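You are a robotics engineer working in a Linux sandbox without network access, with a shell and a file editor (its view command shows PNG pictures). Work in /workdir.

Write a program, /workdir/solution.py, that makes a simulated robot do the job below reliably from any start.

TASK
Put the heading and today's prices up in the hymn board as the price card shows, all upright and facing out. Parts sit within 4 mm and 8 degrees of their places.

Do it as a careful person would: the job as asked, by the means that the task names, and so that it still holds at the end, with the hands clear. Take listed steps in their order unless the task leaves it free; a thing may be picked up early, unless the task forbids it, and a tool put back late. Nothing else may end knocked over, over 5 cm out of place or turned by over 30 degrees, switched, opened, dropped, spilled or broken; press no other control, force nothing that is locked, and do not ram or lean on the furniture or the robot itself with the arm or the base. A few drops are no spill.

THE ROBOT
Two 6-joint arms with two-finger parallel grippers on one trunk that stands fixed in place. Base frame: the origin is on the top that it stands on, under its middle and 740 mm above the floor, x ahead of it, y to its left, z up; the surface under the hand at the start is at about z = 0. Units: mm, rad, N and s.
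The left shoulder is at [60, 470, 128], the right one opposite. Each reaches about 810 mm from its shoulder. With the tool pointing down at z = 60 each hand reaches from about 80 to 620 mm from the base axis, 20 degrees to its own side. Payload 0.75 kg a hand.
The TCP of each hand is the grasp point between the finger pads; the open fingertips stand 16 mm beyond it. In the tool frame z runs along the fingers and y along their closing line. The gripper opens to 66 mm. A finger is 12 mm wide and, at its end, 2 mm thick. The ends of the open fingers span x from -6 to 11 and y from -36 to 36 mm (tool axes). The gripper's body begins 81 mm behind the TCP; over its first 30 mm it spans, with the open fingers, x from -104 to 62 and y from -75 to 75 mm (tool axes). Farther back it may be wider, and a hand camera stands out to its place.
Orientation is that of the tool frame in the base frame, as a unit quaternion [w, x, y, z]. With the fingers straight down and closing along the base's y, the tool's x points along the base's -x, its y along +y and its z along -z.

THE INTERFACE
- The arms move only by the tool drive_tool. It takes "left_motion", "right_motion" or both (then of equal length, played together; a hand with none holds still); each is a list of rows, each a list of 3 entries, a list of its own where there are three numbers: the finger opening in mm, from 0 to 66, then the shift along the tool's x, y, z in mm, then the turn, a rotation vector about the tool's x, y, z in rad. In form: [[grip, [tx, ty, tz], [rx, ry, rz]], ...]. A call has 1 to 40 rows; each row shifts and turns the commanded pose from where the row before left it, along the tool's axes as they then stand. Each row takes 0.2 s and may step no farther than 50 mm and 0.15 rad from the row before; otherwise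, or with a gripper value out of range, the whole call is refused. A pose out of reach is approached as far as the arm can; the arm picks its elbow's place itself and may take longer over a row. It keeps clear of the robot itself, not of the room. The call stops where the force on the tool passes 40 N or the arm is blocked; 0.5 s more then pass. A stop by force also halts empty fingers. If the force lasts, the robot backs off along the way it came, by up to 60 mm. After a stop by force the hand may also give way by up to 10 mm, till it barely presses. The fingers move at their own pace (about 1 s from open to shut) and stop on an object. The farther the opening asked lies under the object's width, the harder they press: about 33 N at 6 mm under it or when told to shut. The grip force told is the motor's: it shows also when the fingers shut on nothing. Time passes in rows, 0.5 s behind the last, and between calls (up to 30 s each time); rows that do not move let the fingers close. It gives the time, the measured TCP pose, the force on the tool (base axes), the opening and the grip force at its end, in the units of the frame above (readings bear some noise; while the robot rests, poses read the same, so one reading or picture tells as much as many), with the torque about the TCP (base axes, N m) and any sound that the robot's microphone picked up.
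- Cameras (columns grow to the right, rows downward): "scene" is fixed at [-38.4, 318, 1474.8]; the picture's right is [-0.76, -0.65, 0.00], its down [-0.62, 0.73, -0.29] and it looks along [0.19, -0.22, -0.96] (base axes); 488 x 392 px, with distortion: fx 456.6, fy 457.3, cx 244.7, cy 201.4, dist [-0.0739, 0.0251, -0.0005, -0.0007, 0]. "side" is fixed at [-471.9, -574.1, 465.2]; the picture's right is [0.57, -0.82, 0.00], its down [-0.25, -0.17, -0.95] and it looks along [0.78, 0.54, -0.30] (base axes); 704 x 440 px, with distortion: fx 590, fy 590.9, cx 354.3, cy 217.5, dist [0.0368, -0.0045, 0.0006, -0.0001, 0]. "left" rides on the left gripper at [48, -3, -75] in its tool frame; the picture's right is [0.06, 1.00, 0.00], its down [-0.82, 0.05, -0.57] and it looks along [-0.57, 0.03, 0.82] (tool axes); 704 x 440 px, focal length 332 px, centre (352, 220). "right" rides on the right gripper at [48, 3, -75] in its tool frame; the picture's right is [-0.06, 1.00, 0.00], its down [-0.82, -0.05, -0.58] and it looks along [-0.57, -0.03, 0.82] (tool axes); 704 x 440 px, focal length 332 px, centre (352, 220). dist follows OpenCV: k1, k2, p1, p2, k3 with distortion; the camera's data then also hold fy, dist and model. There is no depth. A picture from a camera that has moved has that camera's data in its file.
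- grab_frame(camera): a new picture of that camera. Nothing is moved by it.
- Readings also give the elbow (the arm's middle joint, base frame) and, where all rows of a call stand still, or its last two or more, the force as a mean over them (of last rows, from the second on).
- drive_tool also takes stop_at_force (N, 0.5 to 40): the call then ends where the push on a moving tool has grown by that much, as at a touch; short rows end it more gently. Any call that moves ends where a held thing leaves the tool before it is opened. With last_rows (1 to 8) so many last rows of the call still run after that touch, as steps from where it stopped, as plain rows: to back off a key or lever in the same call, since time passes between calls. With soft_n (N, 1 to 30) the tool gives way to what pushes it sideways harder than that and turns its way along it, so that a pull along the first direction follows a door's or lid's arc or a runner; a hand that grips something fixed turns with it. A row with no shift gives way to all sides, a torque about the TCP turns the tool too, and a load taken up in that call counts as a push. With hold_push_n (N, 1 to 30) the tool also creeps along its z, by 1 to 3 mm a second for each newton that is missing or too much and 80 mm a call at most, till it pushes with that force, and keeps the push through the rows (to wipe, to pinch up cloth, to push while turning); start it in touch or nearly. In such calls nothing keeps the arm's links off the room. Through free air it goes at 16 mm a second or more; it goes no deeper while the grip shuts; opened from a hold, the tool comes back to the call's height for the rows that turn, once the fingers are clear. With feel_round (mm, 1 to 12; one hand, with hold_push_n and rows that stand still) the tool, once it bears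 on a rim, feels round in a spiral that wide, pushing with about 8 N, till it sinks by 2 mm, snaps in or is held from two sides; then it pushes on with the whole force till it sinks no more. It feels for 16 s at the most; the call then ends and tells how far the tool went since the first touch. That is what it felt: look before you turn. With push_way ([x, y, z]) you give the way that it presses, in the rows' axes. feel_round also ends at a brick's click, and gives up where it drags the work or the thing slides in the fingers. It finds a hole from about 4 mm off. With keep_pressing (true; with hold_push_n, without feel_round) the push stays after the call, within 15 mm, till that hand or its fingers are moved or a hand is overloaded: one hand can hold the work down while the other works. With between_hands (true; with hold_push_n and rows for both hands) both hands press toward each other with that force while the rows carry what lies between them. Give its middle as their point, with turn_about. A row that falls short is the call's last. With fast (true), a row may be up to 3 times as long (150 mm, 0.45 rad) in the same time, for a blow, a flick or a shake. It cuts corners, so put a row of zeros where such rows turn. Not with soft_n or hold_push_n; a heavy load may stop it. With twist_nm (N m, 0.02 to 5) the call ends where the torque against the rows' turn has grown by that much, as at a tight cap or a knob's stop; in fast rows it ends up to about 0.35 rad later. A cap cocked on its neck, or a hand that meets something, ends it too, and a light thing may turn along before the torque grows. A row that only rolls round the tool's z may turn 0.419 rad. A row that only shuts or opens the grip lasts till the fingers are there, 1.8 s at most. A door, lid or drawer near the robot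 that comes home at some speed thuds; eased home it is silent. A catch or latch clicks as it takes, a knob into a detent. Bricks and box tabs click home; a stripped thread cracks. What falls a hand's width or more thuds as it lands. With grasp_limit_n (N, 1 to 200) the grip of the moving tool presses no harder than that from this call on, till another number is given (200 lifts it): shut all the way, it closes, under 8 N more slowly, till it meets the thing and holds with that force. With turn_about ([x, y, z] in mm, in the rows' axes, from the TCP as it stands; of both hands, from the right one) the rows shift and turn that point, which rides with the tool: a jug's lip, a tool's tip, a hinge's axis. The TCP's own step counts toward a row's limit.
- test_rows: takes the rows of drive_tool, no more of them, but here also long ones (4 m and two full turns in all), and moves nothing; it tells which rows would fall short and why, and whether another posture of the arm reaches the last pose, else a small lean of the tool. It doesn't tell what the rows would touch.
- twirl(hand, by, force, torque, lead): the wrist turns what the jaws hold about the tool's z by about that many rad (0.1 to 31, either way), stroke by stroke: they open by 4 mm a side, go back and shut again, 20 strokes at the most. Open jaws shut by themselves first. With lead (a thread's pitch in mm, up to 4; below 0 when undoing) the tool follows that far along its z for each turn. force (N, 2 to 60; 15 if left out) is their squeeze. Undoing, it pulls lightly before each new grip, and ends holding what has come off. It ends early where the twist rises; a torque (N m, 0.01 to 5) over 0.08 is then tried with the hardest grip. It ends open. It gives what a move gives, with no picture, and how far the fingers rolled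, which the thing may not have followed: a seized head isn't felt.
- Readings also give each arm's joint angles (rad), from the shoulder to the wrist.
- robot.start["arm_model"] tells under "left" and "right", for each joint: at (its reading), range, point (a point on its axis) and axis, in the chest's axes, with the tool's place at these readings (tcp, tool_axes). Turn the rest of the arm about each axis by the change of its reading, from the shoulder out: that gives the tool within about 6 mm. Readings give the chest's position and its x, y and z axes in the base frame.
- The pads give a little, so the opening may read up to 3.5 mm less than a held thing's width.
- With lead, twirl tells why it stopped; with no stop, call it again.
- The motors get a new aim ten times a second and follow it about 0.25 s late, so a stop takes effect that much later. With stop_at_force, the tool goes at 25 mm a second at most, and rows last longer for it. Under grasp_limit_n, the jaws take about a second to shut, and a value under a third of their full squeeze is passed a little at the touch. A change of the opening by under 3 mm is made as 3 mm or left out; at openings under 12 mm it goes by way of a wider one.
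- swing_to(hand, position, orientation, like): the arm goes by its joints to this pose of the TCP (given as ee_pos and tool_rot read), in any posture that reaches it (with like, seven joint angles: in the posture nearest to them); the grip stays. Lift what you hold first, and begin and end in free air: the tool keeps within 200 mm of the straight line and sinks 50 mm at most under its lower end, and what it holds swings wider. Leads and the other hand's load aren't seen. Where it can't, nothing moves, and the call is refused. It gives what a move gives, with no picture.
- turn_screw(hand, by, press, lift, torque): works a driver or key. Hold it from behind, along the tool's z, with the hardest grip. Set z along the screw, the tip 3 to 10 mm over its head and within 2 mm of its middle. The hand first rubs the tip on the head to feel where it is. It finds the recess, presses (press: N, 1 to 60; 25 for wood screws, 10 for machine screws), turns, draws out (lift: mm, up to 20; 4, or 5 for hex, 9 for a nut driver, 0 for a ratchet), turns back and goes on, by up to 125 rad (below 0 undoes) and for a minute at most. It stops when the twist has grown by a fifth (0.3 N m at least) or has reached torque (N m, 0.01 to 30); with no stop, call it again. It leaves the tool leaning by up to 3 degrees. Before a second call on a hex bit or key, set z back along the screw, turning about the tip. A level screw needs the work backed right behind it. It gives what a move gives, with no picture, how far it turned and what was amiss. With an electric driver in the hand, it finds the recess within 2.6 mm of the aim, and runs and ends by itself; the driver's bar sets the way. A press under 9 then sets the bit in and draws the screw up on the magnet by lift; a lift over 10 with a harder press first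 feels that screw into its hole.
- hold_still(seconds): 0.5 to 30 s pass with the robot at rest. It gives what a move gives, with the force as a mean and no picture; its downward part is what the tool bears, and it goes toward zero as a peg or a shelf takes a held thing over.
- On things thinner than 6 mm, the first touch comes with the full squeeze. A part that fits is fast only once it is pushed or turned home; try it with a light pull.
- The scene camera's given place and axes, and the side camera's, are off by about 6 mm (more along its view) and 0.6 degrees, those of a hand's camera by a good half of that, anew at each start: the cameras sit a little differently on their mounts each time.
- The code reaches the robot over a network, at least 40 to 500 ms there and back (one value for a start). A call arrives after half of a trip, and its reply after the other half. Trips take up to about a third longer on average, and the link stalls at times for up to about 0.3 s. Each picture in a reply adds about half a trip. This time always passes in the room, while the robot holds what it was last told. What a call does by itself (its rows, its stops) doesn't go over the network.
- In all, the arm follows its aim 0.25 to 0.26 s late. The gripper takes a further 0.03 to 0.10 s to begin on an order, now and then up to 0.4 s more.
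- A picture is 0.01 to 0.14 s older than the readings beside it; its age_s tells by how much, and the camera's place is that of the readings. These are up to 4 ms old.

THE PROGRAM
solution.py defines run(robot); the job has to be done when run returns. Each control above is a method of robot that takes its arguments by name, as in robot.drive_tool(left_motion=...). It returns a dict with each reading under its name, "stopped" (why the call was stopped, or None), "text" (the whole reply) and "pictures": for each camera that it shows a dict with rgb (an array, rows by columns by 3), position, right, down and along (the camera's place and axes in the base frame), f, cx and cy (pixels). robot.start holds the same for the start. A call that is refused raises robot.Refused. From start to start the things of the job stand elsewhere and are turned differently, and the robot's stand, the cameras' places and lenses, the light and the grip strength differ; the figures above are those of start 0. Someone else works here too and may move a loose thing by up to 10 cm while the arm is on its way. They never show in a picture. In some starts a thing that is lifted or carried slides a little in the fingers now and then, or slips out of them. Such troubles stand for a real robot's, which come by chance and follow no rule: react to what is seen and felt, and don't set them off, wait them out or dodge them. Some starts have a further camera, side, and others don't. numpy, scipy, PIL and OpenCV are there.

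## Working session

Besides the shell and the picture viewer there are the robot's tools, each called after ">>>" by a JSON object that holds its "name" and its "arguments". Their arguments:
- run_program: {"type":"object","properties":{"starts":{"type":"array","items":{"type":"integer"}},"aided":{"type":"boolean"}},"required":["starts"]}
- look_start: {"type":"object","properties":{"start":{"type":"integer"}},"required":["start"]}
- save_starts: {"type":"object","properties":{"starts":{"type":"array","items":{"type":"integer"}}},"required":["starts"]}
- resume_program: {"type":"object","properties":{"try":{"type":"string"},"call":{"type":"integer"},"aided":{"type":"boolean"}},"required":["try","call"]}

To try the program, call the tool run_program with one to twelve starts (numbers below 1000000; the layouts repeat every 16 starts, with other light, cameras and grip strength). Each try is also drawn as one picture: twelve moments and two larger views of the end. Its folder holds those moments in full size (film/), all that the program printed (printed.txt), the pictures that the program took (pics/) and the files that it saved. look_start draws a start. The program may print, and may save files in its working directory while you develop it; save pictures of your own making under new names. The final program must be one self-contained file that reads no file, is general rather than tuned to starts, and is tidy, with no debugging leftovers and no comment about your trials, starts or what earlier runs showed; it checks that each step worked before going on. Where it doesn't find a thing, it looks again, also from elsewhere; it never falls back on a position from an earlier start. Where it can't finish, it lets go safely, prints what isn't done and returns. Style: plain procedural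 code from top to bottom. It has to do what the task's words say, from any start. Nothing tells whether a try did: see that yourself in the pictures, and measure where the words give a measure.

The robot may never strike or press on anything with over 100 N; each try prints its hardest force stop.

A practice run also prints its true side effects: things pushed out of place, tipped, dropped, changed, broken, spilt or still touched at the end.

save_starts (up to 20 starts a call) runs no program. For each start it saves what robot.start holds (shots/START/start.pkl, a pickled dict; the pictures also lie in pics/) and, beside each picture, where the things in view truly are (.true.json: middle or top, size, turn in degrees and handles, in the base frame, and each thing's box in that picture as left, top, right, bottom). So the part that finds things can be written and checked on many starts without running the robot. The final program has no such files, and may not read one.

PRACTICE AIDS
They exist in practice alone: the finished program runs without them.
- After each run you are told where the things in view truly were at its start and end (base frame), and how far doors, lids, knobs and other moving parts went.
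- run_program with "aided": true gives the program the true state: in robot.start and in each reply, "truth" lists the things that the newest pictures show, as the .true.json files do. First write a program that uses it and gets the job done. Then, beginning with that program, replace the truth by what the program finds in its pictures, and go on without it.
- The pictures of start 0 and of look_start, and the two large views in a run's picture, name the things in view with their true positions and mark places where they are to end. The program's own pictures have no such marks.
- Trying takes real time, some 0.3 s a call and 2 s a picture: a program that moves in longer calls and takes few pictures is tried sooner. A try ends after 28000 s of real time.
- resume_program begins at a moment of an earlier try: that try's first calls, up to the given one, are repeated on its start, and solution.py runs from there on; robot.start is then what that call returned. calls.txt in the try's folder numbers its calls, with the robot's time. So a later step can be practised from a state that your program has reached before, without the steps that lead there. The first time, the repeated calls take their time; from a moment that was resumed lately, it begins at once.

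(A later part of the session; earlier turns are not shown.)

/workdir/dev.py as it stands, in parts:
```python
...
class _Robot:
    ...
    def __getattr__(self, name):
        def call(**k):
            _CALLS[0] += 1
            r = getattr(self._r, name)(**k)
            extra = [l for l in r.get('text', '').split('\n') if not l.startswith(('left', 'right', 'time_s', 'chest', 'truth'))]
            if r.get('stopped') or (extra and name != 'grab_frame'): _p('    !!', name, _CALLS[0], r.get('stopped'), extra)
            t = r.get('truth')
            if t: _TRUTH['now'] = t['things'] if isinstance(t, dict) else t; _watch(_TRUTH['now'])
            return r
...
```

>>> {"name": "run_program", "arguments": {"starts": [15,16,17,18,20,22], "aided": true}}

```text
start 15: the program ran to its end; ended at 793 s after 388 calls; force stops 0; side effects: none; picture: runs/014_start15/film.png
truly, at the start (base frame, mm): hymn board middle [297.0, 59.0, 111.0], turned -85.0 degrees; heading board middle [451.0, 396.0, 50.0], turned -81.0 degrees; tea slat middle [401.0, 388.0, 38.0], turned -81.0 degrees; number eight tile middle [387.0, -207.0, 38.0], turned -82.0 degrees; number zero tile middle [336.0, -275.0, 38.0], turned -82.0 degrees; coffee slat middle [253.0, 364.0, 38.0], turned -81.0 degrees; number nine tile middle [284.0, -342.0, 38.0], turned -82.0 degrees; number five tile middle [395.0, -267.0, 38.0], turned -82.0 degrees; doughnut slat middle [352.0, 380.0, 38.0], turned -81.0 degrees; number six tile middle [328.0, -215.0, 38.0], turned -82.0 degrees; number five tile middle [268.0, -224.0, 38.0], turned -82.0 degrees; number three tile middle [276.0, -283.0, 38.0], turned -82.0 degrees; number rack middle [336.0, -275.0, 9.0], turned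 -82.0 degrees; number seven tile middle [344.0, -334.0, 38.0], turned -82.0 degrees; number two tile middle [403.0, -326.0, 38.0], turned -82.0 degrees; cocoa slat middle [303.0, 372.0, 38.0], turned -81.0 degrees
truly, at the end (base frame, mm): hymn board middle [297.0, 59.0, 111.0], turned -85.0 degrees; heading board middle [372.0, 66.0, 212.0], turned -85.0 degrees; tea slat middle [316.0, 132.0, 148.0], turned -85.0 degrees; number eight tile middle [325.0, 36.0, 148.0], turned -84.0 degrees; number zero tile middle [330.0, -15.0, 148.0], turned -84.0 degrees; coffee slat middle [266.0, 128.0, 96.0], turned -85.0 degrees; number nine tile middle [275.0, 32.0, 96.0], turned -84.0 degrees; number five tile middle [230.0, -25.0, 44.0], turned -84.0 degrees; doughnut slat middle [216.0, 123.0, 44.0], turned -84.0 degrees; number six tile middle [225.0, 27.0, 44.0], turned -85.0 degrees; number five tile middle [280.0, -21.0, 96.0], turned -84.0 degrees; number three tile middle [275.0, -284.0, 38.0], turned -82.0 degrees; cocoa slat middle [303.0, 371.0, 38.0], turned -81.0 degrees; number seven tile middle [343.0, -335.0, 38.0], turned -82.0 degrees; number rack middle [334.0, -275.0, 9.0], turned -82.0 degrees

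start 16: the program ran to its end; ended at 787 s after 459 calls; force stops 0; side effects: none; picture: runs/014_start16/film.png
truly, at the start (base frame, mm): hymn board middle [247.0, 48.0, 111.0], turned -90.0 degrees; heading board middle [422.0, 335.0, 50.0], turned -116.0 degrees; tea slat middle [377.0, 358.0, 38.0], turned -116.0 degrees; number eight tile middle [297.0, -199.0, 38.0], turned -75.0 degrees; number zero tile middle [254.0, -272.0, 38.0], turned -75.0 degrees; coffee slat middle [243.0, 424.0, 38.0], turned -116.0 degrees; number nine tile middle [211.0, -345.0, 38.0], turned -75.0 degrees; number five tile middle [312.0, -257.0, 38.0], turned -75.0 degrees; doughnut slat middle [332.0, 380.0, 38.0], turned -116.0 degrees; number six tile middle [239.0, -214.0, 38.0], turned -75.0 degrees; number five tile middle [181.0, -229.0, 38.0], turned -75.0 degrees; number two tile middle [327.0, -315.0, 38.0], turned -75.0 degrees; number seven tile middle [269.0, -330.0, 38.0], turned -75.0 degrees; number three tile middle [196.0, -287.0, 38.0], turned -75.0 degrees; number rack middle [254.0, -272.0, 9.0], turned -75.0 degrees; price card middle [546.0, -310.0, 133.0], turned -108.0 degrees
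truly, at the end (base frame, mm): hymn board middle [247.0, 48.0, 111.0], turned -90.0 degrees; heading board middle [322.0, 48.0, 212.0], turned -90.0 degrees; tea slat middle [271.0, 120.0, 148.0], turned -90.0 degrees; number eight tile middle [272.0, 22.0, 148.0], turned -90.0 degrees; number zero tile middle [272.0, -29.0, 148.0], turned -89.0 degrees; coffee slat middle [221.0, 119.0, 96.0], turned -90.0 degrees; number nine tile middle [222.0, 22.0, 96.0], turned -89.0 degrees; number five tile middle [222.0, -29.0, 96.0], turned -89.0 degrees; doughnut slat middle [172.0, 119.0, 44.0], turned -90.0 degrees; number six tile middle [172.0, 22.0, 44.0], turned -89.0 degrees; number five tile middle [172.0, -29.0, 44.0], turned -89.0 degrees; number three tile middle [197.0, -287.0, 38.0], turned -75.0 degrees; number seven tile middle [270.0, -330.0, 38.0], turned -75.0 degrees; number rack middle [255.0, -272.0, 9.0], turned -75.0 degrees; number two tile middle [328.0, -315.0, 38.0], turned -75.0 degrees; cocoa slat middle [287.0, 402.0, 38.0], turned -116.0 degrees
place: it doesn't go into its slot; looking again

start 17: the program ran to its end; ended at 615 s after 380 calls; force stops 0; side effects: none; picture: runs/014_start17/film.png
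truly, at the start (base frame, mm): hymn board middle [253.0, -49.0, 111.0], turned -94.0 degrees; heading board middle [378.0, 243.0, 50.0], turned -89.0 degrees; tea slat middle [328.0, 242.0, 38.0], turned -89.0 degrees; number eight tile middle [363.0, -295.0, 38.0], turned -91.0 degrees; number zero tile middle [302.0, -354.0, 38.0], turned -91.0 degrees; coffee slat middle [178.0, 239.0, 38.0], turned -89.0 degrees; number nine tile middle [241.0, -413.0, 38.0], turned -91.0 degrees; number five tile middle [362.0, -355.0, 38.0], turned -91.0 degrees; doughnut slat middle [278.0, 241.0, 38.0], turned -89.0 degrees; number six tile middle [303.0, -294.0, 38.0], turned -91.0 degrees; number five tile middle [243.0, -293.0, 38.0], turned -91.0 degrees; number two tile middle [361.0, -415.0, 38.0], turned -91.0 degrees; number three tile middle [242.0, -353.0, 38.0], turned -91.0 degrees; number seven tile middle [301.0, -414.0, 38.0], turned -91.0 degrees; number rack middle [302.0, -354.0, 9.0], turned -91.0 degrees; price card middle [604.0, -451.0, 133.0], turned -93.0 degrees
truly, at the end (base frame, mm): hymn board middle [253.0, -49.0, 111.0], turned -94.0 degrees; heading board middle [327.0, -53.0, 212.0], turned -94.0 degrees; tea slat middle [282.0, 21.0, 148.0], turned -94.0 degrees; number eight tile middle [276.0, -75.0, 148.0], turned -94.0 degrees; number zero tile middle [273.0, -127.0, 148.0], turned -93.0 degrees; coffee slat middle [233.0, 25.0, 96.0], turned -94.0 degrees; number nine tile middle [226.0, -72.0, 96.0], turned -93.0 degrees; number five tile middle [223.0, -123.0, 96.0], turned -94.0 degrees; doughnut slat middle [183.0, 27.0, 44.0], turned -94.0 degrees; number six tile middle [176.0, -69.0, 44.0], turned -94.0 degrees; number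 five tile middle [173.0, -121.0, 44.0], turned -94.0 degrees; cocoa slat middle [228.0, 240.0, 38.0], turned -89.0 degrees; number three tile middle [244.0, -354.0, 38.0], turned -90.0 degrees; slat rack middle [278.0, 241.0, 9.0], turned -89.0 degrees; number rack middle [304.0, -355.0, 9.0], turned -90.0 degrees; number seven tile middle [303.0, -414.0, 38.0], turned -90.0 degrees

start 18: the program ran to its end; ended at 602 s after 367 calls; force stops 0; side effects: none; picture: runs/014_start18/film.png
truly, at the start (base frame, mm): hymn board middle [264.0, 45.0, 111.0], turned -91.0 degrees; heading board middle [525.0, 355.0, 50.0], turned -90.0 degrees; tea slat middle [475.0, 355.0, 38.0], turned -90.0 degrees; number eight tile middle [311.0, -179.0, 38.0], turned -67.0 degrees; number zero tile middle [279.0, -258.0, 38.0], turned -67.0 degrees; coffee slat middle [325.0, 355.0, 38.0], turned -90.0 degrees; number nine tile middle [248.0, -337.0, 38.0], turned -67.0 degrees; number five tile middle [335.0, -234.0, 38.0], turned -67.0 degrees; doughnut slat middle [425.0, 355.0, 38.0], turned -90.0 degrees; number six tile middle [256.0, -203.0, 38.0], turned -67.0 degrees; number five tile middle [201.0, -226.0, 38.0], turned -67.0 degrees; number two tile middle [358.0, -289.0, 38.0], turned -67.0 degrees; number rack middle [279.0, -258.0, 9.0], turned -67.0 degrees; number three tile middle [224.0, -281.0, 38.0], turned -67.0 degrees; number seven tile middle [303.0, -313.0, 38.0], turned -67.0 degrees; cocoa slat middle [375.0, 355.0, 38.0], turned -90.0 degrees
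truly, at the end (base frame, mm): hymn board middle [264.0, 45.0, 111.0], turned -91.0 degrees; heading board middle [339.0, 45.0, 212.0], turned -90.0 degrees; tea slat middle [290.0, 117.0, 148.0], turned -91.0 degrees; number eight tile middle [288.0, 20.0, 148.0], turned -91.0 degrees; number zero tile middle [287.0, -32.0, 148.0], turned -91.0 degrees; coffee slat middle [239.0, 118.0, 96.0], turned -91.0 degrees; number nine tile middle [238.0, 20.0, 96.0], turned -91.0 degrees; number five tile middle [237.0, -31.0, 96.0], turned -91.0 degrees; doughnut slat middle [189.0, 119.0, 44.0], turned -91.0 degrees; number six tile middle [189.0, 22.0, 44.0], turned -91.0 degrees; number five tile middle [188.0, -30.0, 44.0], turned -91.0 degrees; number three tile middle [224.0, -282.0, 38.0], turned -67.0 degrees; number rack middle [279.0, -258.0, 9.0], turned -67.0 degrees; number seven tile middle [303.0, -314.0, 38.0], turned -67.0 degrees; number two tile middle [358.0, -290.0, 38.0], turned -67.0 degrees; cocoa slat middle [373.0, 355.0, 38.0], turned -90.0 degrees

start 20: the program ran to its end; ended at 713 s after 388 calls; force stops 0; side effects: none; picture: runs/014_start20/film.png
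truly, at the start (base frame, mm): hymn board middle [325.0, 55.0, 111.0], turned -86.0 degrees; heading board middle [381.0, 348.0, 50.0], turned -92.0 degrees; tea slat middle [332.0, 350.0, 38.0], turned -92.0 degrees; number eight tile middle [314.0, -237.0, 38.0], turned -115.0 degrees; number zero tile middle [234.0, -265.0, 38.0], turned -115.0 degrees; coffee slat middle [182.0, 355.0, 38.0], turned -92.0 degrees; number nine tile middle [154.0, -294.0, 38.0], turned -115.0 degrees; number five tile middle [288.0, -291.0, 38.0], turned -115.0 degrees; doughnut slat middle [282.0, 351.0, 38.0], turned -92.0 degrees; number six tile middle [260.0, -211.0, 38.0], turned -115.0 degrees; number five tile middle [206.0, -185.0, 38.0], turned -115.0 degrees; number three tile middle [180.0, -240.0, 38.0], turned -115.0 degrees; number rack middle [234.0, -265.0, 9.0], turned -115.0 degrees; number seven tile middle [208.0, -319.0, 38.0], turned -115.0 degrees; number two tile middle [263.0, -345.0, 38.0], turned -115.0 degrees; cocoa slat middle [232.0, 353.0, 38.0], turned -92.0 degrees
truly, at the end (base frame, mm): hymn board middle [325.0, 55.0, 111.0], turned -86.0 degrees; heading board middle [399.0, 61.0, 212.0], turned -86.0 degrees; tea slat middle [345.0, 128.0, 148.0], turned -86.0 degrees; number eight tile middle [351.0, 31.0, 148.0], turned -86.0 degrees; number zero tile middle [355.0, -21.0, 148.0], turned -86.0 degrees; coffee slat middle [294.0, 125.0, 96.0], turned -86.0 degrees; number nine tile middle [302.0, 29.0, 96.0], turned -86.0 degrees; number five tile middle [306.0, -23.0, 96.0], turned -86.0 degrees; doughnut slat middle [245.0, 120.0, 44.0], turned -86.0 degrees; number six tile middle [252.0, 25.0, 44.0], turned -86.0 degrees; number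 five tile middle [256.0, -28.0, 44.0], turned -86.0 degrees; number three tile middle [182.0, -241.0, 38.0], turned -116.0 degrees; number seven tile middle [210.0, -321.0, 38.0], turned -116.0 degrees; cocoa slat middle [231.0, 353.0, 38.0], turned -92.0 degrees; number rack middle [236.0, -267.0, 9.0], turned -116.0 degrees; number two tile middle [264.0, -347.0, 38.0], turned -116.0 degrees

start 22: the program ran to its end; ended at 622 s after 389 calls; force stops 0; side effects: none; picture: runs/014_start22/film.png
truly, at the start (base frame, mm): hymn board middle [286.0, 38.0, 111.0], turned -87.0 degrees; heading board middle [528.0, 356.0, 50.0], turned -81.0 degrees; tea slat middle [478.0, 348.0, 38.0], turned -81.0 degrees; number eight tile middle [252.0, -182.0, 38.0], turned -74.0 degrees; number zero tile middle [210.0, -256.0, 38.0], turned -74.0 degrees; coffee slat middle [330.0, 324.0, 38.0], turned -81.0 degrees; number nine tile middle [169.0, -330.0, 38.0], turned -74.0 degrees; number five tile middle [268.0, -240.0, 38.0], turned -74.0 degrees; doughnut slat middle [429.0, 340.0, 38.0], turned -81.0 degrees; number six tile middle [194.0, -199.0, 38.0], turned -74.0 degrees; number five tile middle [137.0, -215.0, 38.0], turned -74.0 degrees; number two tile middle [284.0, -298.0, 38.0], turned -74.0 degrees; price card middle [527.0, -228.0, 133.0], turned -97.0 degrees; number seven tile middle [227.0, -314.0, 38.0], turned -74.0 degrees; number rack middle [210.0, -256.0, 9.0], turned -74.0 degrees; number three tile middle [153.0, -272.0, 38.0], turned -74.0 degrees
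truly, at the end (base frame, mm): hymn board middle [240.0, 54.0, 111.0], turned -86.0 degrees; heading board middle [315.0, 60.0, 212.0], turned -86.0 degrees; tea slat middle [260.0, 127.0, 148.0], turned -86.0 degrees; number eight tile middle [267.0, 31.0, 148.0], turned -86.0 degrees; number zero tile middle [270.0, -20.0, 148.0], turned -86.0 degrees; coffee slat middle [210.0, 125.0, 96.0], turned -86.0 degrees; number nine tile middle [217.0, 28.0, 96.0], turned -86.0 degrees; number five tile middle [170.0, -28.0, 44.0], turned -86.0 degrees; doughnut slat middle [160.0, 120.0, 44.0], turned -86.0 degrees; number six tile middle [166.0, 24.0, 44.0], turned -86.0 degrees; number five tile middle [220.0, -25.0, 96.0], turned -86.0 degrees; number three tile middle [152.0, -272.0, 38.0], turned -75.0 degrees; number seven tile middle [226.0, -315.0, 38.0], turned -75.0 degrees; number rack middle [210.0, -257.0, 9.0], turned -75.0 degrees; number two tile middle [284.0, -299.0, 38.0], turned -75.0 degrees
learn_arm: the board has been moved; looking again
```

```bash
cd /workdir && python rep.py 014
```

```text
## runs/014_start15
tile t0 c36: #17(-0,-1,-1°|e1,-0) C[v0.5 z-5] D[v0.6 z-15/-15 F6] #20(1,0,0°|e0,0) #22(-0,0,-0°|e1,-0)
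tile t0 c67: #28(-1,-1,1°|e0,0) C[v-0.1 z-7] D[v0.2 z-15/-15 F10] #31(-0,1,1°|e0,-0) #33(0,0,-0°|e0,-0)
tile t15 c97: #39(0,-1,1°|e-0,0) C[v0.2 z-6] D[v0.5 z-15/-15 F10] #42(1,0,0°|e0,0) #44(0,-0,0°|e-0,0)
tile t0 c128: #50(0,-0,-0°|e-0,-0) C[v0.3 z-6] D[v0.3 z-15/-15 F8] #53(0,0,0°|e-0,0) #55(1,0,-0°|e1,-0)
tile t25 c160: #61(-0,-0,-0°|e0,0) C[v0.8 z-3] D[v0.5 z-11/-11 F11] #64(1,-3,-0°|e-0,-0) #66(0,0,0°|e0,-0)
tile t15 c195: #72(-0,-1,-0°|e0,0) C[v-1.0 z-5] D[v0.3 z-15/-15 F9] #75(0,1,0°|e-0,0) #77(-0,0,0°|e-0,-0)
slat t0 c237: #88(-0,-0,0°|e1,1) C[v0.0 z-6] D[v1.0 z-15/-14 F8] #91(-0,-0,0°|e1,0) #93(0,-0,-0°|e1,0)
slat t0 c267: #99(1,-0,0°|e0,0) C[v-0.3 z-7] D[v0.2 z-14/-14 F10] #102(0,-0,-0°|e0,-0) #104(1,0,-0°|e-0,-0)
slat t0 c303: #110(-1,-0,-0°|e-0,1) C[v-1.5 z-5] D[v0.3 z-10/-8 F13] #113(-0,0,7°|e0,1) #116(0,-0,0°|e0,0) C[v0.1 z-7] D[v-0.1 z-15/-15 F10] #119(-0,0,0°|e0,1) #121(1,-0,0°|e0,0)
head t25 c352: #127(0,1,-0°|e-0,0) C[v0.3 z-7] D[v1.1 z-15/-13 F8] #130(0,-0,0°|e-0,-0) #132(0,-0,0°|e-0,0)
    cpu 55.242233264
## runs/014_start16
tile t0 c36: #17(-0,-1,0°|e1,0) C[v-0.0 z-6] D[v-0.1 z-15/-15 F8] #20(0,0,0°|e1,-0) #22(1,-0,0°|e0,0)
tile t0 c66: #28(-1,-0,1°|e1,-0) C[v-0.1 z-6] D[v-0.0 z-14/-14 F9] #31(0,0,0°|e1,-0) #33(-1,0,0°|e1,-0)
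tile t5 c99: #39(-0,-0,0°|e1,-0) C[v-0.1 z-4] D[v0.3 z-14/-13 F4] #42(0,0,0°|e1,0) #44(0,-0,0°|e1,0)
tile t0 c131: #50(-0,-1,1°|e1,-0) C[v-0.1 z-5] D[v0.0 z-15/-14 F7] #53(1,1,0°|e1,0) #55(-1,0,-0°|e1,-0)
tile t15 c162: #61(0,-0,-0°|e0,-0) C[v0.1 z-3] D[v0.5 z-14/-14 F4] #64(0,0,-0°|e1,-0) #66(0,-0,0°|e0,0)
tile t0 c196: #72(-0,-0,-0°|e1,-0) C[v0.4 z-6] D[v0.7 z-2/-0 F17] #75(-0,-0,-0°|e1,-0) #78(0,0,0°|e0,0) C[v2.3 z-0] D[v3.1 z-1/0 F12] #81(1,-0,-1°|e0,0) #84(-0,0,-0°|e1,0) C[v3.2 z-0] D[v3.6 z-1/0 F16] #87(-0,-0,-1°|e0,-0) #90(0,-0,-1°|e0,0) C[v0.1 z-1] D[v2.6 z-1/0 F17] #93(0,0,-1°|e1,-0)
    PRINT place: it doesn't go into its slot; looking again
 #99(-0,-0,-1°|e0,0) C[v2.1 z-1] D[v-0.1 z-14/-14 F3] #102(-0,0,-2°|e0,0) #104(-0,-0,0°|e0,0)
slat t0 c329: #115(0,-1,-0°|e1,-0) C[v0.3 z-6] D[v-0.1 z-14/-14 F8] #118(-0,0,0°|e0,-1) #120(1,0,-0°|e0,-0)
slat t0 c360: #126(-0,-1,-0°|e0,-1) C[v-0.4 z-6] D[v-0.0 z-14/-14 F6] #129(-0,0,-0°|e1,-0) #131(-0,0,-0°|e1,-0)
slat t0 c393: #137(0,-1,-1°|e0,0) C[v0.0 z-6] D[v0.1 z-15/-14 F6] #140(-0,-0,-0°|e0,1) #142(-0,-0,-0°|e-0,0)
head t20 c423: #148(1,-0,-0°|e0,-0) C[v-0.4 z-7] D[v-0.2 z-14/-14 F12] #151(-0,-0,-0°|e0,0) #153(-0,0,-0°|e0,-0)
    cpu 63.350372444
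## runs/014_start17
tile t15 c36: #17(-0,-12,-1°|e0,0) C[v1.9 z-1] D[v-0.3 z-15/-15 F8] #20(1,0,-1°|e0,0) #22(1,-1,0°|e-1,1)
tile t10 c70: #28(-1,-0,1°|e1,0) C[v-0.4 z-6] D[v-0.6 z-14/-14 F6] #31(0,0,1°|e1,-0) #33(0,-0,-1°|e0,0)
tile t0 c103: #39(0,-6,-1°|e0,0) C[v0.5 z-8] D[v0.3 z-15/-14 F11] #42(-0,0,-0°|e-0,-0) #44(1,-0,-0°|e-1,0)
tile t0 c134: #50(0,-8,-0°|e-0,0) C[v-0.1 z-7] D[v-0.2 z-14/-14 F9] #53(0,0,-0°|e-1,-0) #55(-0,-0,0°|e-1,0)
tile t0 c171: #61(0,-0,0°|e-1,-0) C[v0.5 z-6] D[v-0.5 z-14/-14 F7] #64(0,-0,0°|e-0,-0) #66(-0,0,-0°|e-0,-0)
tile t0 c206: #72(0,-1,-0°|e-0,0) C[v0.2 z-6] D[v0.4 z-14/-14 F8] #75(0,-0,-0°|e-1,0) #77(-1,0,-0°|e-0,-0)
slat t0 c248: #88(-1,-2,-0°|e0,1) C[v0.0 z-5] D[v0.6 z-15/-15 F2] #91(-0,0,0°|e0,0) #93(1,-0,-0°|e0,0)
slat t0 c282: #99(-0,-1,-0°|e-0,-0) C[v0.4 z-6] D[v0.0 z-15/-14 F9] #102(-0,0,0°|e0,-0) #104(1,0,-0°|e-1,-0)
slat t10 c316: #110(-0,-1,-0°|e-0,0) C[v-0.1 z-7] D[v-0.1 z-15/-14 F10] #113(-0,0,0°|e-1,-0) #115(1,-0,0°|e-1,0)
head t45 c349: #121(0,-2,0°|e-1,0) C[v0.4 z-9] D[v-0.1 z-15/-16 F0] #124(-0,1,-0°|e-1,0) #126(-0,-0,0°|e-1,0)
    cpu 56.21921774
## runs/014_start18
tile t0 c36: #17(0,-1,-0°|e0,1) C[v0.5 z-6] D[v0.3 z-15/-15 F3] #20(0,0,-0°|e0,0) #22(-1,-0,0°|e0,0)
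tile t0 c66: #28(0,-0,1°|e-0,0) C[v-0.4 z-6] D[v0.2 z-15/-14 F3] #31(0,1,0°|e0,-0) #33(-1,0,0°|e0,-0)
tile t5 c97: #39(0,-1,0°|e-0,0) C[v-0.3 z-5] D[v-0.3 z-15/-15 F5] #42(0,0,0°|e-0,-0) #44(1,-0,-0°|e-1,0)
tile t0 c130: #50(0,-0,1°|e-0,0) C[v0.7 z-8] D[v-0.1 z-15/-15 F13] #53(0,0,-0°|e-0,0) #55(-0,-0,-1°|e-1,0)
tile t25 c160: #61(1,-0,-0°|e-1,0) C[v-0.1 z-6] D[v0.2 z-15/-14 F6] #64(-0,-0,0°|e-0,0) #66(0,-0,0°|e-1,0)
tile t5 c193: #72(-2,-0,0°|e-0,-0) C[v0.3 z-7] D[v-0.4 z-14/-14 F6] #75(2,-0,0°|e-0,1) #77(1,-0,-0°|e-1,0)
slat t0 c237: #88(1,-1,-0°|e-0,-0) C[v-0.4 z-7] D[v-0.5 z-15/-14 F6] #91(-1,-0,0°|e-0,-0) #93(-1,-1,-0°|e0,1)
slat t0 c273: #99(1,-0,-0°|e-1,-0) C[v-0.9 z-6] D[v-0.8 z-15/-13 F7] #102(-0,0,0°|e-0,0) #104(-1,-0,-0°|e0,0)
slat t0 c305: #110(0,-1,-0°|e-1,1) C[v0.2 z-8] D[v0.7 z-15/-15 F10] #113(-1,-0,-0°|e-0,0) #115(-0,-0,0°|e-0,0)
head t25 c335: #121(-0,-0,-0°|e-1,1) C[v-0.7 z-5] D[v0.6 z-16/-15 F9] #124(-0,0,0°|e-1,1) #126(-0,-0,-0°|e-1,0)
    cpu 57.272370365
## runs/014_start20
tile t0 c36: #17(0,-1,0°|e0,0) C[v-0.3 z-7] D[v-0.4 z-14/-14 F10] #20(-0,1,-0°|e1,-1) #22(-1,0,0°|e1,-0)
tile t0 c65: #28(-0,-0,0°|e1,-0) C[v-0.9 z-7] D[v0.0 z-14/-14 F9] #31(-0,0,0°|e1,-0) #33(0,0,0°|e0,-0)
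tile t15 c96: #39(-0,-0,1°|e1,-0) C[v-0.3 z-7] D[v-0.1 z-14/-14 F11] #42(0,0,0°|e0,-0) #44(-1,0,-0°|e0,-0)
tile t0 c126: #50(-0,0,1°|e1,-0) C[v-1.1 z-5] D[v-0.9 z-14/-14 F8] #53(0,0,1°|e1,-1) #55(-1,1,-0°|e0,-1)
tile t25 c165: #61(-1,-0,-0°|e-0,-1) C[v-0.4 z-6] D[v-0.8 z-14/-13 F4] #64(1,0,0°|e1,-1) #66(1,1,-0°|e-0,-1)
tile t20 c200: #72(-1,-0,-0°|e0,0) C[v-1.2 z-7] D[v-0.9 z-15/-14 F9] #75(0,0,-0°|e1,-0) #77(1,0,-0°|e0,-0)
slat t0 c248: #88(0,-1,-0°|e0,-0) C[v-0.2 z-4] D[v-0.6 z-14/-14 F4] #91(-0,-0,-0°|e1,1) #93(0,-0,-0°|e1,0)
slat t0 c282: #99(1,-0,0°|e0,0) C[v0.0 z-6] D[v-0.2 z-14/-14 F9] #102(-0,0,0°|e1,-0) #104(-1,-0,-0°|e1,0)
slat t0 c319: #110(-0,-0,-0°|e0,-0) C[v-0.3 z-7] D[v0.3 z-15/-14 F9] #113(-0,0,0°|e0,0) #115(0,-0,0°|e0,0)
head t35 c354:
    track#116 left slat rack 0 False share 0.60 n 102 sur 1.4 at [  0.1 100.  138.7] jump [0. 0. 0.] [0. 0. 0.]
    track#118 left slat rack 0 False share 0.69 n 54 sur 0.6 at [-0.4 99.8 76.5] jump [0. 0. 0.] [0. 0. 0.]
 #122(1,0,-0°|e0,-0) C[v-0.2 z-8] D[v0.3 z-15/-14 F9] #125(-0,0,0°|e-0,-0) #127(-1,-0,-0°|e-0,0)
    cpu 50.933352858
## runs/014_start22
    !! swing_to 1 None ['head pan, tilt: [-0.031, 1.068]']
    !! swing_to 2 None ['head pan, tilt: [-0.031, 1.068]']
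    !! drive_tool 4 None ['head pan, tilt: [-0.031, 1.068]']
    !! drive_tool 5 None ['head pan, tilt: [-0.031, 1.068]']
    !! drive_tool 7 None ['head pan, tilt: [-0.031, 1.068]']
    !! drive_tool 9 None ['head pan, tilt: [-0.031, 1.068]']
    MOVED hymn board [286.0, 38.0, 111.0] -87.0 [240.0, 54.0, 111.0] -86.0 call 9
    !! drive_tool 11 None ['head pan, tilt: [-0.031, 1.068]']
    scene hymn board [225.  55. -86.] 0.15 0.53 call 13
    PRINT learn_arm: the board has been moved; looking again
    !! drive_tool 15 None ['head pan, tilt: [-0.031, 1.068]']
    !! drive_tool 16 None ['head pan, tilt: [-0.031, 1.068]']
    !! drive_tool 17 None ['head pan, tilt: [-0.031, 1.068]']
    !! drive_tool 18 None ['head pan, tilt: [-0.031, 1.068]']
    !! drive_tool 20 None ['head pan, tilt: [-0.031, 1.068]']
    !! drive_tool 22 None ['head pan, tilt: [-0.031, 1.068]']
    !! drive_tool 24 None ['head pan, tilt: [-0.031, 1.068]']
    !! drive_tool 27 None ['head pan, tilt: [-0.031, 1.068]']
    !! drive_tool 28 None ['head pan, tilt: [-0.031, 1.068]']
    !! drive_tool 30 None ['head pan, tilt: [-0.031, 1.068]']
    !! drive_tool 32 None ['head pan, tilt: [-0.031, 1.068]']
    !! drive_tool 35 None ['head pan, tilt: [-0.031, 1.068]']
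    !! drive_tool 38 None ['head pan, tilt: [-0.031, 1.068]']
    !! drive_tool 40 None ['head pan, tilt: [-0.031, 1.068]']
    !! drive_tool 42 None ['head pan, tilt: [-0.031, 1.068]']
    !! drive_tool 45 None ['head pan, tilt: [-0.031, 1.068]']
    !! drive_tool 47 None ['head pan, tilt: [-0.031, 1.068]']
    !! drive_tool 49 None ['head pan, tilt: [-0.031, 1.068]']
tile t0 c51:
    !! drive_tool 52 None ['head pan, tilt: [-0.031, 1.068]']
    !! drive_tool 54 None ['head pan, tilt: [-0.031, 1.068]']
    !! drive_tool 55 None ['head pan, tilt: [-0.031, 1.068]']
    !! drive_tool 56 None ['head pan, tilt: [-0.031, 1.068]']
    !! drive_tool 58 None ['head pan, tilt: [-0.031, 1.068]']
    !! drive_tool 59 None ['head pan, tilt: [-0.031, 1.068]']
    !! drive_tool 60 None ['head pan, tilt: [-0.031, 1.068]']
    !! drive_tool 62 None ['head pan, tilt: [-0.031, 1.068]']
    !! drive_tool 64 None ['head pan, tilt: [-0.031, 1.068]']
 #18(0,-1,-0°|e-1,0)
    !! drive_tool 67 None ['head pan, tilt: [-0.031, 1.068]']
    !! drive_tool 69 None ['head pan, tilt: [-0.031, 1.068]']
    !! drive_tool 70 None ['head pan, tilt: [-0.031, 1.068]']
 C[v-0.2 z-5]
    !! drive_tool 71 None ['head pan, tilt: [-0.031, 1.068]']
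    !! drive_tool 72 None ['head pan, tilt: [-0.031, 1.068]']
    !! drive_tool 73 None ['head pan, tilt: [-0.031, 1.068]']
 D[v-0.3 z-13/-12 F5]
    !! drive_tool 74 None ['head pan, tilt: [-0.031, 1.068]']
 #21(0,0,-0°|e-1,0)
    !! drive_tool 76 None ['head pan, tilt: [-0.031, 1.068]']
    !! drive_tool 77 None ['head pan, tilt: [-0.031, 1.068]']
    !! drive_tool 78 None ['head pan, tilt: [-0.031, 1.068]']
 #23(1,-1,0°|e-1,1)
tile t0 c80:
    !! drive_tool 81 None ['head pan, tilt: [-0.031, 1.068]']
    !! drive_tool 83 None ['head pan, tilt: [-0.031, 1.068]']
    !! drive_tool 84 None ['head pan, tilt: [-0.031, 1.068]']
    !! drive_tool 85 None ['head pan, tilt: [-0.031, 1.068]']
    !! drive_tool 86 None ['head pan, tilt: [-0.031, 1.068]']
    !! drive_tool 87 None ['head pan, tilt: [-0.031, 1.068]']
    !! drive_tool 88 None ['head pan, tilt: [-0.031, 1.068]']
    !! drive_tool 90 None ['head pan, tilt: [-0.031, 1.068]']
    !! drive_tool 91 None ['head pan, tilt: [-0.031, 1.068]']
    !! drive_tool 92 None ['head pan, tilt: [-0.031, 1.068]']
    !! drive_tool 94 None ['head pan, tilt: [-0.031, 1.068]']
    !! drive_tool 96 None ['head pan, tilt: [-0.031, 1.068]']
 #29(-0,-1,1°|e-0,0)
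    !! drive_tool 99 None ['head pan, tilt: [-0.031, 1.068]']
    !! drive_tool 101 None ['head pan, tilt: [-0.031, 1.068]']
    !! drive_tool 102 None ['head pan, tilt: [-0.031, 1.068]']
    !! drive_tool 103 None ['head pan, tilt: [-0.031, 1.068]']
    !! drive_tool 104 None ['head pan, tilt: [-0.031, 1.068]']
    !! drive_tool 105 None ['head pan, tilt: [-0.031, 1.068]']
 C[v-0.4 z-6]
    !! drive_tool 106 None ['head pan, tilt: [-0.031, 1.068]']
    !! drive_tool 107 None ['head pan, tilt: [-0.031, 1.068]']
    !! drive_tool 108 None ['head pan, tilt: [-0.031, 1.068]']
 D[v-0.3 z-15/-15 F10]
    !! drive_tool 109 None ['head pan, tilt: [-0.031, 1.068]']
 #32(-0,1,1°|e1,-0)
    !! drive_tool 111 None ['head pan, tilt: [-0.031, 1.068]']
    !! drive_tool 112 None ['head pan, tilt: [-0.031, 1.068]']
    !! drive_tool 113 None ['head pan, tilt: [-0.031, 1.068]']
 #34(-0,0,-0°|e0,-0)
tile t5 c115:
    !! drive_tool 116 None ['head pan, tilt: [-0.031, 1.068]']
    !! drive_tool 118 None ['head pan, tilt: [-0.031, 1.068]']
    !! drive_tool 119 None ['head pan, tilt: [-0.031, 1.068]']
    !! drive_tool 120 None ['head pan, tilt: [-0.031, 1.068]']
    !! drive_tool 122 None ['head pan, tilt: [-0.031, 1.068]']
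    !! drive_tool 123 None ['head pan, tilt: [-0.031, 1.068]']
    !! drive_tool 124 None ['head pan, tilt: [-0.031, 1.068]']
    !! drive_tool 126 None ['head pan, tilt: [-0.031, 1.068]']
    !! drive_tool 128 None ['head pan, tilt: [-0.031, 1.068]']
 #40(0,-0,0°|e-0,0)
    !! drive_tool 131 None ['head pan, tilt: [-0.031, 1.068]']
    !! drive_tool 133 None ['head pan, tilt: [-0.031, 1.068]']
    !! drive_tool 134 None ['head pan, tilt: [-0.031, 1.068]']
    !! drive_tool 135 None ['head pan, tilt: [-0.031, 1.068]']
 C[v-0.3 z-7]
    !! drive_tool 136 None ['head pan, tilt: [-0.031, 1.068]']
    !! drive_tool 137 None ['head pan, tilt: [-0.031, 1.068]']
    !! drive_tool 138 None ['head pan, tilt: [-0.031, 1.068]']
 D[v-0.6 z-14/-14 F10]
    !! drive_tool 139 None ['head pan, tilt: [-0.031, 1.068]']
 #43(-0,0,1°|e0,-0)
    !! drive_tool 141 None ['head pan, tilt: [-0.031, 1.068]']
    !! drive_tool 142 None ['head pan, tilt: [-0.031, 1.068]']
    !! drive_tool 143 None ['head pan, tilt: [-0.031, 1.068]']
 #45(-1,0,0°|e0,-0)
tile t0 c145:
    !! drive_tool 146 None ['head pan, tilt: [-0.031, 1.068]']
    !! drive_tool 148 None ['head pan, tilt: [-0.031, 1.068]']
    !! drive_tool 149 None ['head pan, tilt: [-0.031, 1.068]']
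    !! drive_tool 150 None ['head pan, tilt: [-0.031, 1.068]']
    !! drive_tool 151 None ['head pan, tilt: [-0.031, 1.068]']
    !! drive_tool 152 None ['head pan, tilt: [-0.031, 1.068]']
    !! drive_tool 153 None ['head pan, tilt: [-0.031, 1.068]']
    !! drive_tool 155 None ['head pan, tilt: [-0.031, 1.068]']
    !! drive_tool 156 None ['head pan, tilt: [-0.031, 1.068]']
    !! drive_tool 157 None ['head pan, tilt: [-0.031, 1.068]']
    !! drive_tool 159 None ['head pan, tilt: [-0.031, 1.068]']
    !! drive_tool 161 None ['head pan, tilt: [-0.031, 1.068]']
 #51(0,0,1°|e-0,0)
    !! drive_tool 164 None ['head pan, tilt: [-0.031, 1.068]']
    !! drive_tool 166 None ['head pan, tilt: [-0.031, 1.068]']
    !! drive_tool 167 None ['head pan, tilt: [-0.031, 1.068]']
    !! drive_tool 168 None ['head pan, tilt: [-0.031, 1.068]']
    !! drive_tool 169 None ['head pan, tilt: [-0.031, 1.068]']
    !! drive_tool 170 None ['head pan, tilt: [-0.031, 1.068]']
    !! drive_tool 171 None ['head pan, tilt: [-0.031, 1.068]']
 C[v-0.4 z-7]
    !! drive_tool 172 None ['head pan, tilt: [-0.031, 1.068]']
    !! drive_tool 173 None ['head pan, tilt: [-0.031, 1.068]']
    !! drive_tool 174 None ['head pan, tilt: [-0.031, 1.068]']
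 D[v-0.3 z-14/-14 F9]
    !! drive_tool 175 None ['head pan, tilt: [-0.031, 1.068]']
 #54(-0,1,0°|e-0,-0)
    !! drive_tool 177 None ['head pan, tilt: [-0.031, 1.068]']
    !! drive_tool 178 None ['head pan, tilt: [-0.031, 1.068]']
    !! drive_tool 179 None ['head pan, tilt: [-0.031, 1.068]']
 #56(1,-0,-0°|e-0,0)
tile t20 c181:
    !! drive_tool 182 None ['head pan, tilt: [-0.031, 1.068]']
    !! drive_tool 184 None ['head pan, tilt: [-0.031, 1.068]']
    !! drive_tool 185 None ['head pan, tilt: [-0.031, 1.068]']
    !! drive_tool 186 None ['head pan, tilt: [-0.031, 1.068]']
    !! drive_tool 188 None ['head pan, tilt: [-0.031, 1.068]']
    !! drive_tool 189 None ['head pan, tilt: [-0.031, 1.068]']
    !! drive_tool 190 None ['head pan, tilt: [-0.031, 1.068]']
    !! drive_tool 192 None ['head pan, tilt: [-0.031, 1.068]']
    !! drive_tool 194 None ['head pan, tilt: [-0.031, 1.068]']
 #62(-0,-0,-0°|e0,-0)
    !! drive_tool 197 None ['head pan, tilt: [-0.031, 1.068]']
    !! drive_tool 199 None ['head pan, tilt: [-0.031, 1.068]']
    !! drive_tool 200 None ['head pan, tilt: [-0.031, 1.068]']
    !! drive_tool 201 None ['head pan, tilt: [-0.031, 1.068]']
 C[v0.0 z-6]
    !! drive_tool 202 None ['head pan, tilt: [-0.031, 1.068]']
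    !! drive_tool 203 None ['head pan, tilt: [-0.031, 1.068]']
    !! drive_tool 204 None ['head pan, tilt: [-0.031, 1.068]']
 D[v0.3 z-14/-14 F12]
    !! drive_tool 205 None ['head pan, tilt: [-0.031, 1.068]']
 #65(0,-0,-0°|e-0,-0)
    !! drive_tool 207 None ['head pan, tilt: [-0.031, 1.068]']
    !! drive_tool 208 None ['head pan, tilt: [-0.031, 1.068]']
    !! drive_tool 209 None ['head pan, tilt: [-0.031, 1.068]']
 #67(-0,0,-0°|e-0,-0)
tile t5 c211:
    !! drive_tool 212 None ['head pan, tilt: [-0.031, 1.068]']
    !! drive_tool 214 None ['head pan, tilt: [-0.031, 1.068]']
    !! drive_tool 215 None ['head pan, tilt: [-0.031, 1.068]']
    !! drive_tool 216 None ['head pan, tilt: [-0.031, 1.068]']
    !! drive_tool 217 None ['head pan, tilt: [-0.031, 1.068]']
    !! drive_tool 218 None ['head pan, tilt: [-0.031, 1.068]']
    !! drive_tool 219 None ['head pan, tilt: [-0.031, 1.068]']
    !! drive_tool 220 None ['head pan, tilt: [-0.031, 1.068]']
    !! drive_tool 221 None ['head pan, tilt: [-0.031, 1.068]']
    !! drive_tool 223 None ['head pan, tilt: [-0.031, 1.068]']
    !! drive_tool 224 None ['head pan, tilt: [-0.031, 1.068]']
    !! drive_tool 225 None ['head pan, tilt: [-0.031, 1.068]']
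    !! drive_tool 227 None ['head pan, tilt: [-0.031, 1.068]']
    !! drive_tool 229 None ['head pan, tilt: [-0.031, 1.068]']
 #73(-0,-0,-1°|e-0,-0)
    !! drive_tool 232 None ['head pan, tilt: [-0.031, 1.068]']
    !! drive_tool 234 None ['head pan, tilt: [-0.031, 1.068]']
    !! drive_tool 235 None ['head pan, tilt: [-0.031, 1.068]']
    !! drive_tool 236 None ['head pan, tilt: [-0.031, 1.068]']
    !! drive_tool 237 None ['head pan, tilt: [-0.031, 1.068]']
    !! drive_tool 238 None ['head pan, tilt: [-0.031, 1.068]']
 C[v-0.2 z-6]
    !! drive_tool 239 None ['head pan, tilt: [-0.031, 1.068]']
    !! drive_tool 240 None ['head pan, tilt: [-0.031, 1.068]']
    !! drive_tool 241 None ['head pan, tilt: [-0.031, 1.068]']
 D[v0.0 z-14/-14 F8]
    !! drive_tool 242 None ['head pan, tilt: [-0.031, 1.068]']
 #76(0,0,-0°|e-0,-0)
    !! drive_tool 244 None ['head pan, tilt: [-0.031, 1.068]']
    !! drive_tool 245 None ['head pan, tilt: [-0.031, 1.068]']
    !! drive_tool 246 None ['head pan, tilt: [-0.031, 1.068]']
 #78(-1,0,-0°|e-0,-0)
    !! drive_tool 248 None ['head pan, tilt: [-0.031, 1.068]']
    !! drive_tool 249 None ['head pan, tilt: [-0.031, 1.068]']
    !! drive_tool 250 None ['head pan, tilt: [-0.031, 1.068]']
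    !! drive_tool 253 None ['head pan, tilt: [-0.031, 1.068]']
    !! drive_tool 255 None ['head pan, tilt: [-0.031, 1.068]']
    !! drive_tool 257 None ['head pan, tilt: [-0.031, 1.068]']
    !! drive_tool 259 None ['head pan, tilt: [-0.031, 1.068]']
slat t0 c261:
    !! drive_tool 262 None ['head pan, tilt: [-0.031, 1.068]']
    !! drive_tool 264 None ['head pan, tilt: [-0.031, 1.068]']
    !! drive_tool 265 None ['head pan, tilt: [-0.031, 1.068]']
    !! drive_tool 266 None ['head pan, tilt: [-0.031, 1.068]']
    !! drive_tool 268 None ['head pan, tilt: [-0.031, 1.068]']
    !! drive_tool 269 None ['head pan, tilt: [-0.031, 1.068]']
    !! drive_tool 270 None ['head pan, tilt: [-0.031, 1.068]']
    !! drive_tool 272 None ['head pan, tilt: [-0.031, 1.068]']
    !! drive_tool 274 None ['head pan, tilt: [-0.031, 1.068]']
 #89T0.76(-2,-2,-0°|e1,2)
    !! drive_tool 277 None ['head pan, tilt: [-0.031, 1.068]']
    !! drive_tool 279 None ['head pan, tilt: [-0.031, 1.068]']
    !! drive_tool 280 None ['head pan, tilt: [-0.031, 1.068]']
 C[v-1.0 z-7]
    !! drive_tool 281 None ['head pan, tilt: [-0.031, 1.068]']
    !! drive_tool 282 None ['head pan, tilt: [-0.031, 1.068]']
    !! drive_tool 283 None ['head pan, tilt: [-0.031, 1.068]']
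 D[v-0.2 z-16/-15 F12]
    !! drive_tool 284 None ['head pan, tilt: [-0.031, 1.068]']
 #92T0.80(-0,0,-0°|e1,1)
    !! drive_tool 286 None ['head pan, tilt: [-0.031, 1.068]']
    !! drive_tool 287 None ['head pan, tilt: [-0.031, 1.068]']
    !! drive_tool 288 None ['head pan, tilt: [-0.031, 1.068]']
 #94T0.75(-1,-1,-0°|e1,1)
slat t5 c290:
    !! drive_tool 291 None ['head pan, tilt: [-0.031, 1.068]']
    !! drive_tool 293 None ['head pan, tilt: [-0.031, 1.068]']
    !! drive_tool 294 None ['head pan, tilt: [-0.031, 1.068]']
    !! drive_tool 295 None ['head pan, tilt: [-0.031, 1.068]']
    !! drive_tool 297 None ['head pan, tilt: [-0.031, 1.068]']
    !! drive_tool 298 None ['head pan, tilt: [-0.031, 1.068]']
    !! drive_tool 299 None ['head pan, tilt: [-0.031, 1.068]']
    !! drive_tool 301 None ['head pan, tilt: [-0.031, 1.068]']
    !! drive_tool 303 None ['head pan, tilt: [-0.031, 1.068]']
 #100(0,-0,-0°|e-1,0)
    !! drive_tool 306 None ['head pan, tilt: [-0.031, 1.068]']
    !! drive_tool 308 None ['head pan, tilt: [-0.031, 1.068]']
    !! drive_tool 309 None ['head pan, tilt: [-0.031, 1.068]']
    !! drive_tool 310 None ['head pan, tilt: [-0.031, 1.068]']
    !! drive_tool 311 None ['head pan, tilt: [-0.031, 1.068]']
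 C[v-0.7 z-8]
    !! drive_tool 312 None ['head pan, tilt: [-0.031, 1.068]']
    !! drive_tool 313 None ['head pan, tilt: [-0.031, 1.068]']
    !! drive_tool 314 None ['head pan, tilt: [-0.031, 1.068]']
 D[v-1.1 z-15/-13 F8]
    !! drive_tool 315 None ['head pan, tilt: [-0.031, 1.068]']
 #103(-1,-0,0°|e-0,-0)
    !! drive_tool 317 None ['head pan, tilt: [-0.031, 1.068]']
    !! drive_tool 318 None ['head pan, tilt: [-0.031, 1.068]']
    !! drive_tool 319 None ['head pan, tilt: [-0.031, 1.068]']
 #105(-1,-0,-0°|e-0,0)
slat t0 c321:
    !! drive_tool 322 None ['head pan, tilt: [-0.031, 1.068]']
    !! drive_tool 324 None ['head pan, tilt: [-0.031, 1.068]']
    !! drive_tool 325 None ['head pan, tilt: [-0.031, 1.068]']
    !! drive_tool 326 None ['head pan, tilt: [-0.031, 1.068]']
    !! drive_tool 327 None ['head pan, tilt: [-0.031, 1.068]']
    !! drive_tool 328 None ['head pan, tilt: [-0.031, 1.068]']
    !! drive_tool 329 None ['head pan, tilt: [-0.031, 1.068]']
    !! drive_tool 331 None ['head pan, tilt: [-0.031, 1.068]']
    !! drive_tool 332 None ['head pan, tilt: [-0.031, 1.068]']
    !! drive_tool 333 None ['head pan, tilt: [-0.031, 1.068]']
    !! drive_tool 335 None ['head pan, tilt: [-0.031, 1.068]']
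    !! drive_tool 337 None ['head pan, tilt: [-0.031, 1.068]']
 #111(0,0,-0°|e-0,0)
    !! drive_tool 340 None ['head pan, tilt: [-0.031, 1.068]']
    !! drive_tool 342 None ['head pan, tilt: [-0.031, 1.068]']
    !! drive_tool 343 None ['head pan, tilt: [-0.031, 1.068]']
    !! drive_tool 344 None ['head pan, tilt: [-0.031, 1.068]']
 C[v0.2 z-8]
    !! drive_tool 345 None ['head pan, tilt: [-0.031, 1.068]']
    !! drive_tool 346 None ['head pan, tilt: [-0.031, 1.068]']
    !! drive_tool 347 None ['head pan, tilt: [-0.031, 1.068]']
 D[v-0.1 z-14/-14 F11]
    !! drive_tool 348 None ['head pan, tilt: [-0.031, 1.068]']
 #114(0,-0,-0°|e-0,0)
    !! drive_tool 350 None ['head pan, tilt: [-0.031, 1.068]']
    !! drive_tool 351 None ['head pan, tilt: [-0.031, 1.068]']
    !! drive_tool 352 None ['head pan, tilt: [-0.031, 1.068]']
 #116(1,0,-0°|e-0,-0)
head t15 c354:
    !! drive_tool 355 None ['head pan, tilt: [-0.031, 1.068]']
    !! drive_tool 357 None ['head pan, tilt: [-0.031, 1.068]']
    !! drive_tool 358 None ['head pan, tilt: [-0.031, 1.068]']
    !! drive_tool 359 None ['head pan, tilt: [-0.031, 1.068]']
    !! drive_tool 361 None ['head pan, tilt: [-0.031, 1.068]']
    !! drive_tool 362 None ['head pan, tilt: [-0.031, 1.068]']
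    !! drive_tool 363 None ['head pan, tilt: [-0.031, 1.068]']
    !! drive_tool 365 None ['head pan, tilt: [-0.031, 1.068]']
    !! drive_tool 367 None ['head pan, tilt: [-0.031, 1.068]']
 #122(1,1,-0°|e-0,-0)
    !! drive_tool 370 None ['head pan, tilt: [-0.031, 1.068]']
    !! drive_tool 372 None ['head pan, tilt: [-0.031, 1.068]']
    !! drive_tool 373 None ['head pan, tilt: [-0.031, 1.068]']
    !! drive_tool 374 None ['head pan, tilt: [-0.031, 1.068]']
    !! drive_tool 375 None ['head pan, tilt: [-0.031, 1.068]']
    !! drive_tool 376 None ['head pan, tilt: [-0.031, 1.068]']
    !! drive_tool 377 None ['head pan, tilt: [-0.031, 1.068]']
    !! drive_tool 378 None ['head pan, tilt: [-0.031, 1.068]']
 C[v-1.3 z-8]
    !! drive_tool 379 None ['head pan, tilt: [-0.031, 1.068]']
    !! drive_tool 380 None ['head pan, tilt: [-0.031, 1.068]']
    !! drive_tool 381 None ['head pan, tilt: [-0.031, 1.068]']
 D[v-0.5 z-15/-13 F13]
    !! drive_tool 382 None ['head pan, tilt: [-0.031, 1.068]']
 #125(-0,-0,0°|e-0,-0)
    !! drive_tool 384 None ['head pan, tilt: [-0.031, 1.068]']
    !! drive_tool 385 None ['head pan, tilt: [-0.031, 1.068]']
    !! drive_tool 386 None ['head pan, tilt: [-0.031, 1.068]']
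 #127(-1,0,-0°|e-0,-0)
    !! drive_tool 388 None ['head pan, tilt: [-0.031, 1.068]']
    !! drive_tool 389 None ['head pan, tilt: [-0.031, 1.068]']
    cpu 57.974312652
```

```bash
cd /workdir && sed -i "s/'chest', 'truth'))/'chest', 'truth', 'head'))/" dev.py && sed -i "s/elif l.startswith((\('PRINT'\)/elif 'head pan' not in l and l.startswith((\1/" rep.py && ls runs/014_start22/pics | head -8; cat runs/014_start22/pics/000_scene.json; echo; cat runs/014_start20/pics/000_scene.json; head -5 runs/014_start22/calls.txt | cut -c1-300
```

```text
000_left.json
000_left.png
000_right.json
000_right.png
000_scene.json
000_scene.png
000_side.json
000_side.png
{"position": [-91.9, -2.1, 645.1], "right": [-0.0317, -0.9995, 0.0], "down": [-0.8759, 0.0277, -0.4818], "along": [0.4815, -0.0153, -0.8763], "f": 238.9, "cx": 244.7, "cy": 201.4, "fy": 239.2, "dist": [-0.0739, 0.0251, -0.0005, -0.0007, 0], "model": "radial", "age_s": 0.115}
{"position": [-170.6, -130.6, 1146.3], "right": [0.2435, -0.9699, 0.0], "down": [-0.9148, -0.2297, -0.3324], "along": [0.3223, 0.0809, -0.9432], "f": 415.8, "cx": 244.7, "cy": 201.4, "fy": 416.5, "dist": [-0.0739, 0.0251, -0.0005, -0.0007, 0], "model": "radial", "age_s": 0.097}1 1.0 s swing_to
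2 2.0 s swing_to
3 2.0 s grab_frame
4 9.1 s drive_tool
5 14.7 s drive_tool
```

>>> {"name": "save_starts", "arguments": {"starts": [16,17,18,19,20,21,22,23,24,25,26,27,28,29,30,31,38,54,70,86]}}

```text
shots/16: start.pkl, pics/000_scene.true.json, pics/000_right.true.json, pics/000_left.true.json, pics/000_side.true.json
shots/17: start.pkl, pics/000_scene.true.json, pics/000_right.true.json, pics/000_left.true.json, pics/000_side.true.json
shots/18: start.pkl, pics/000_scene.true.json, pics/000_right.true.json, pics/000_left.true.json, pics/000_side.true.json
shots/19: start.pkl, pics/000_scene.true.json, pics/000_right.true.json, pics/000_left.true.json, pics/000_side.true.json
shots/20: start.pkl, pics/000_scene.true.json, pics/000_right.true.json, pics/000_left.true.json, pics/000_side.true.json
shots/21: start.pkl, pics/000_scene.true.json, pics/000_right.true.json, pics/000_left.true.json, pics/000_side.true.json
shots/22: start.pkl, pics/000_scene.true.json, pics/000_right.true.json, pics/000_left.true.json, pics/000_side.true.json
shots/23: start.pkl, pics/000_scene.true.json, pics/000_right.true.json, pics/000_left.true.json, pics/000_side.true.json
shots/24: start.pkl, pics/000_scene.true.json, pics/000_right.true.json, pics/000_left.true.json, pics/000_side.true.json
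shots/25: start.pkl, pics/000_scene.true.json, pics/000_right.true.json, pics/000_left.true.json, pics/000_side.true.json
shots/26: start.pkl, pics/000_scene.true.json, pics/000_right.true.json, pics/000_left.true.json, pics/000_side.true.json
shots/27: start.pkl, pics/000_scene.true.json, pics/000_right.true.json, pics/000_left.true.json, pics/000_side.true.json
shots/28: start.pkl, pics/000_scene.true.json, pics/000_right.true.json, pics/000_left.true.json, pics/000_side.true.json
shots/29: start.pkl, pics/000_scene.true.json, pics/000_right.true.json, pics/000_left.true.json, pics/000_side.true.json
shots/30: start.pkl, pics/000_scene.true.json, pics/000_right.true.json, pics/000_left.true.json, pics/000_side.true.json
shots/31: start.pkl, pics/000_scene.true.json, pics/000_right.true.json, pics/000_left.true.json, pics/000_side.true.json
shots/38: start.pkl, pics/000_scene.true.json, pics/000_right.true.json, pics/000_left.true.json, pics/000_side.true.json
shots/54: start.pkl, pics/000_scene.true.json, pics/000_right.true.json, pics/000_left.true.json, pics/000_side.true.json
shots/70: start.pkl, pics/000_scene.true.json, pics/000_right.true.json, pics/000_left.true.json, pics/000_side.true.json
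shots/86: start.pkl, pics/000_scene.true.json, pics/000_right.true.json, pics/000_left.true.json, pics/000_side.true.json
```

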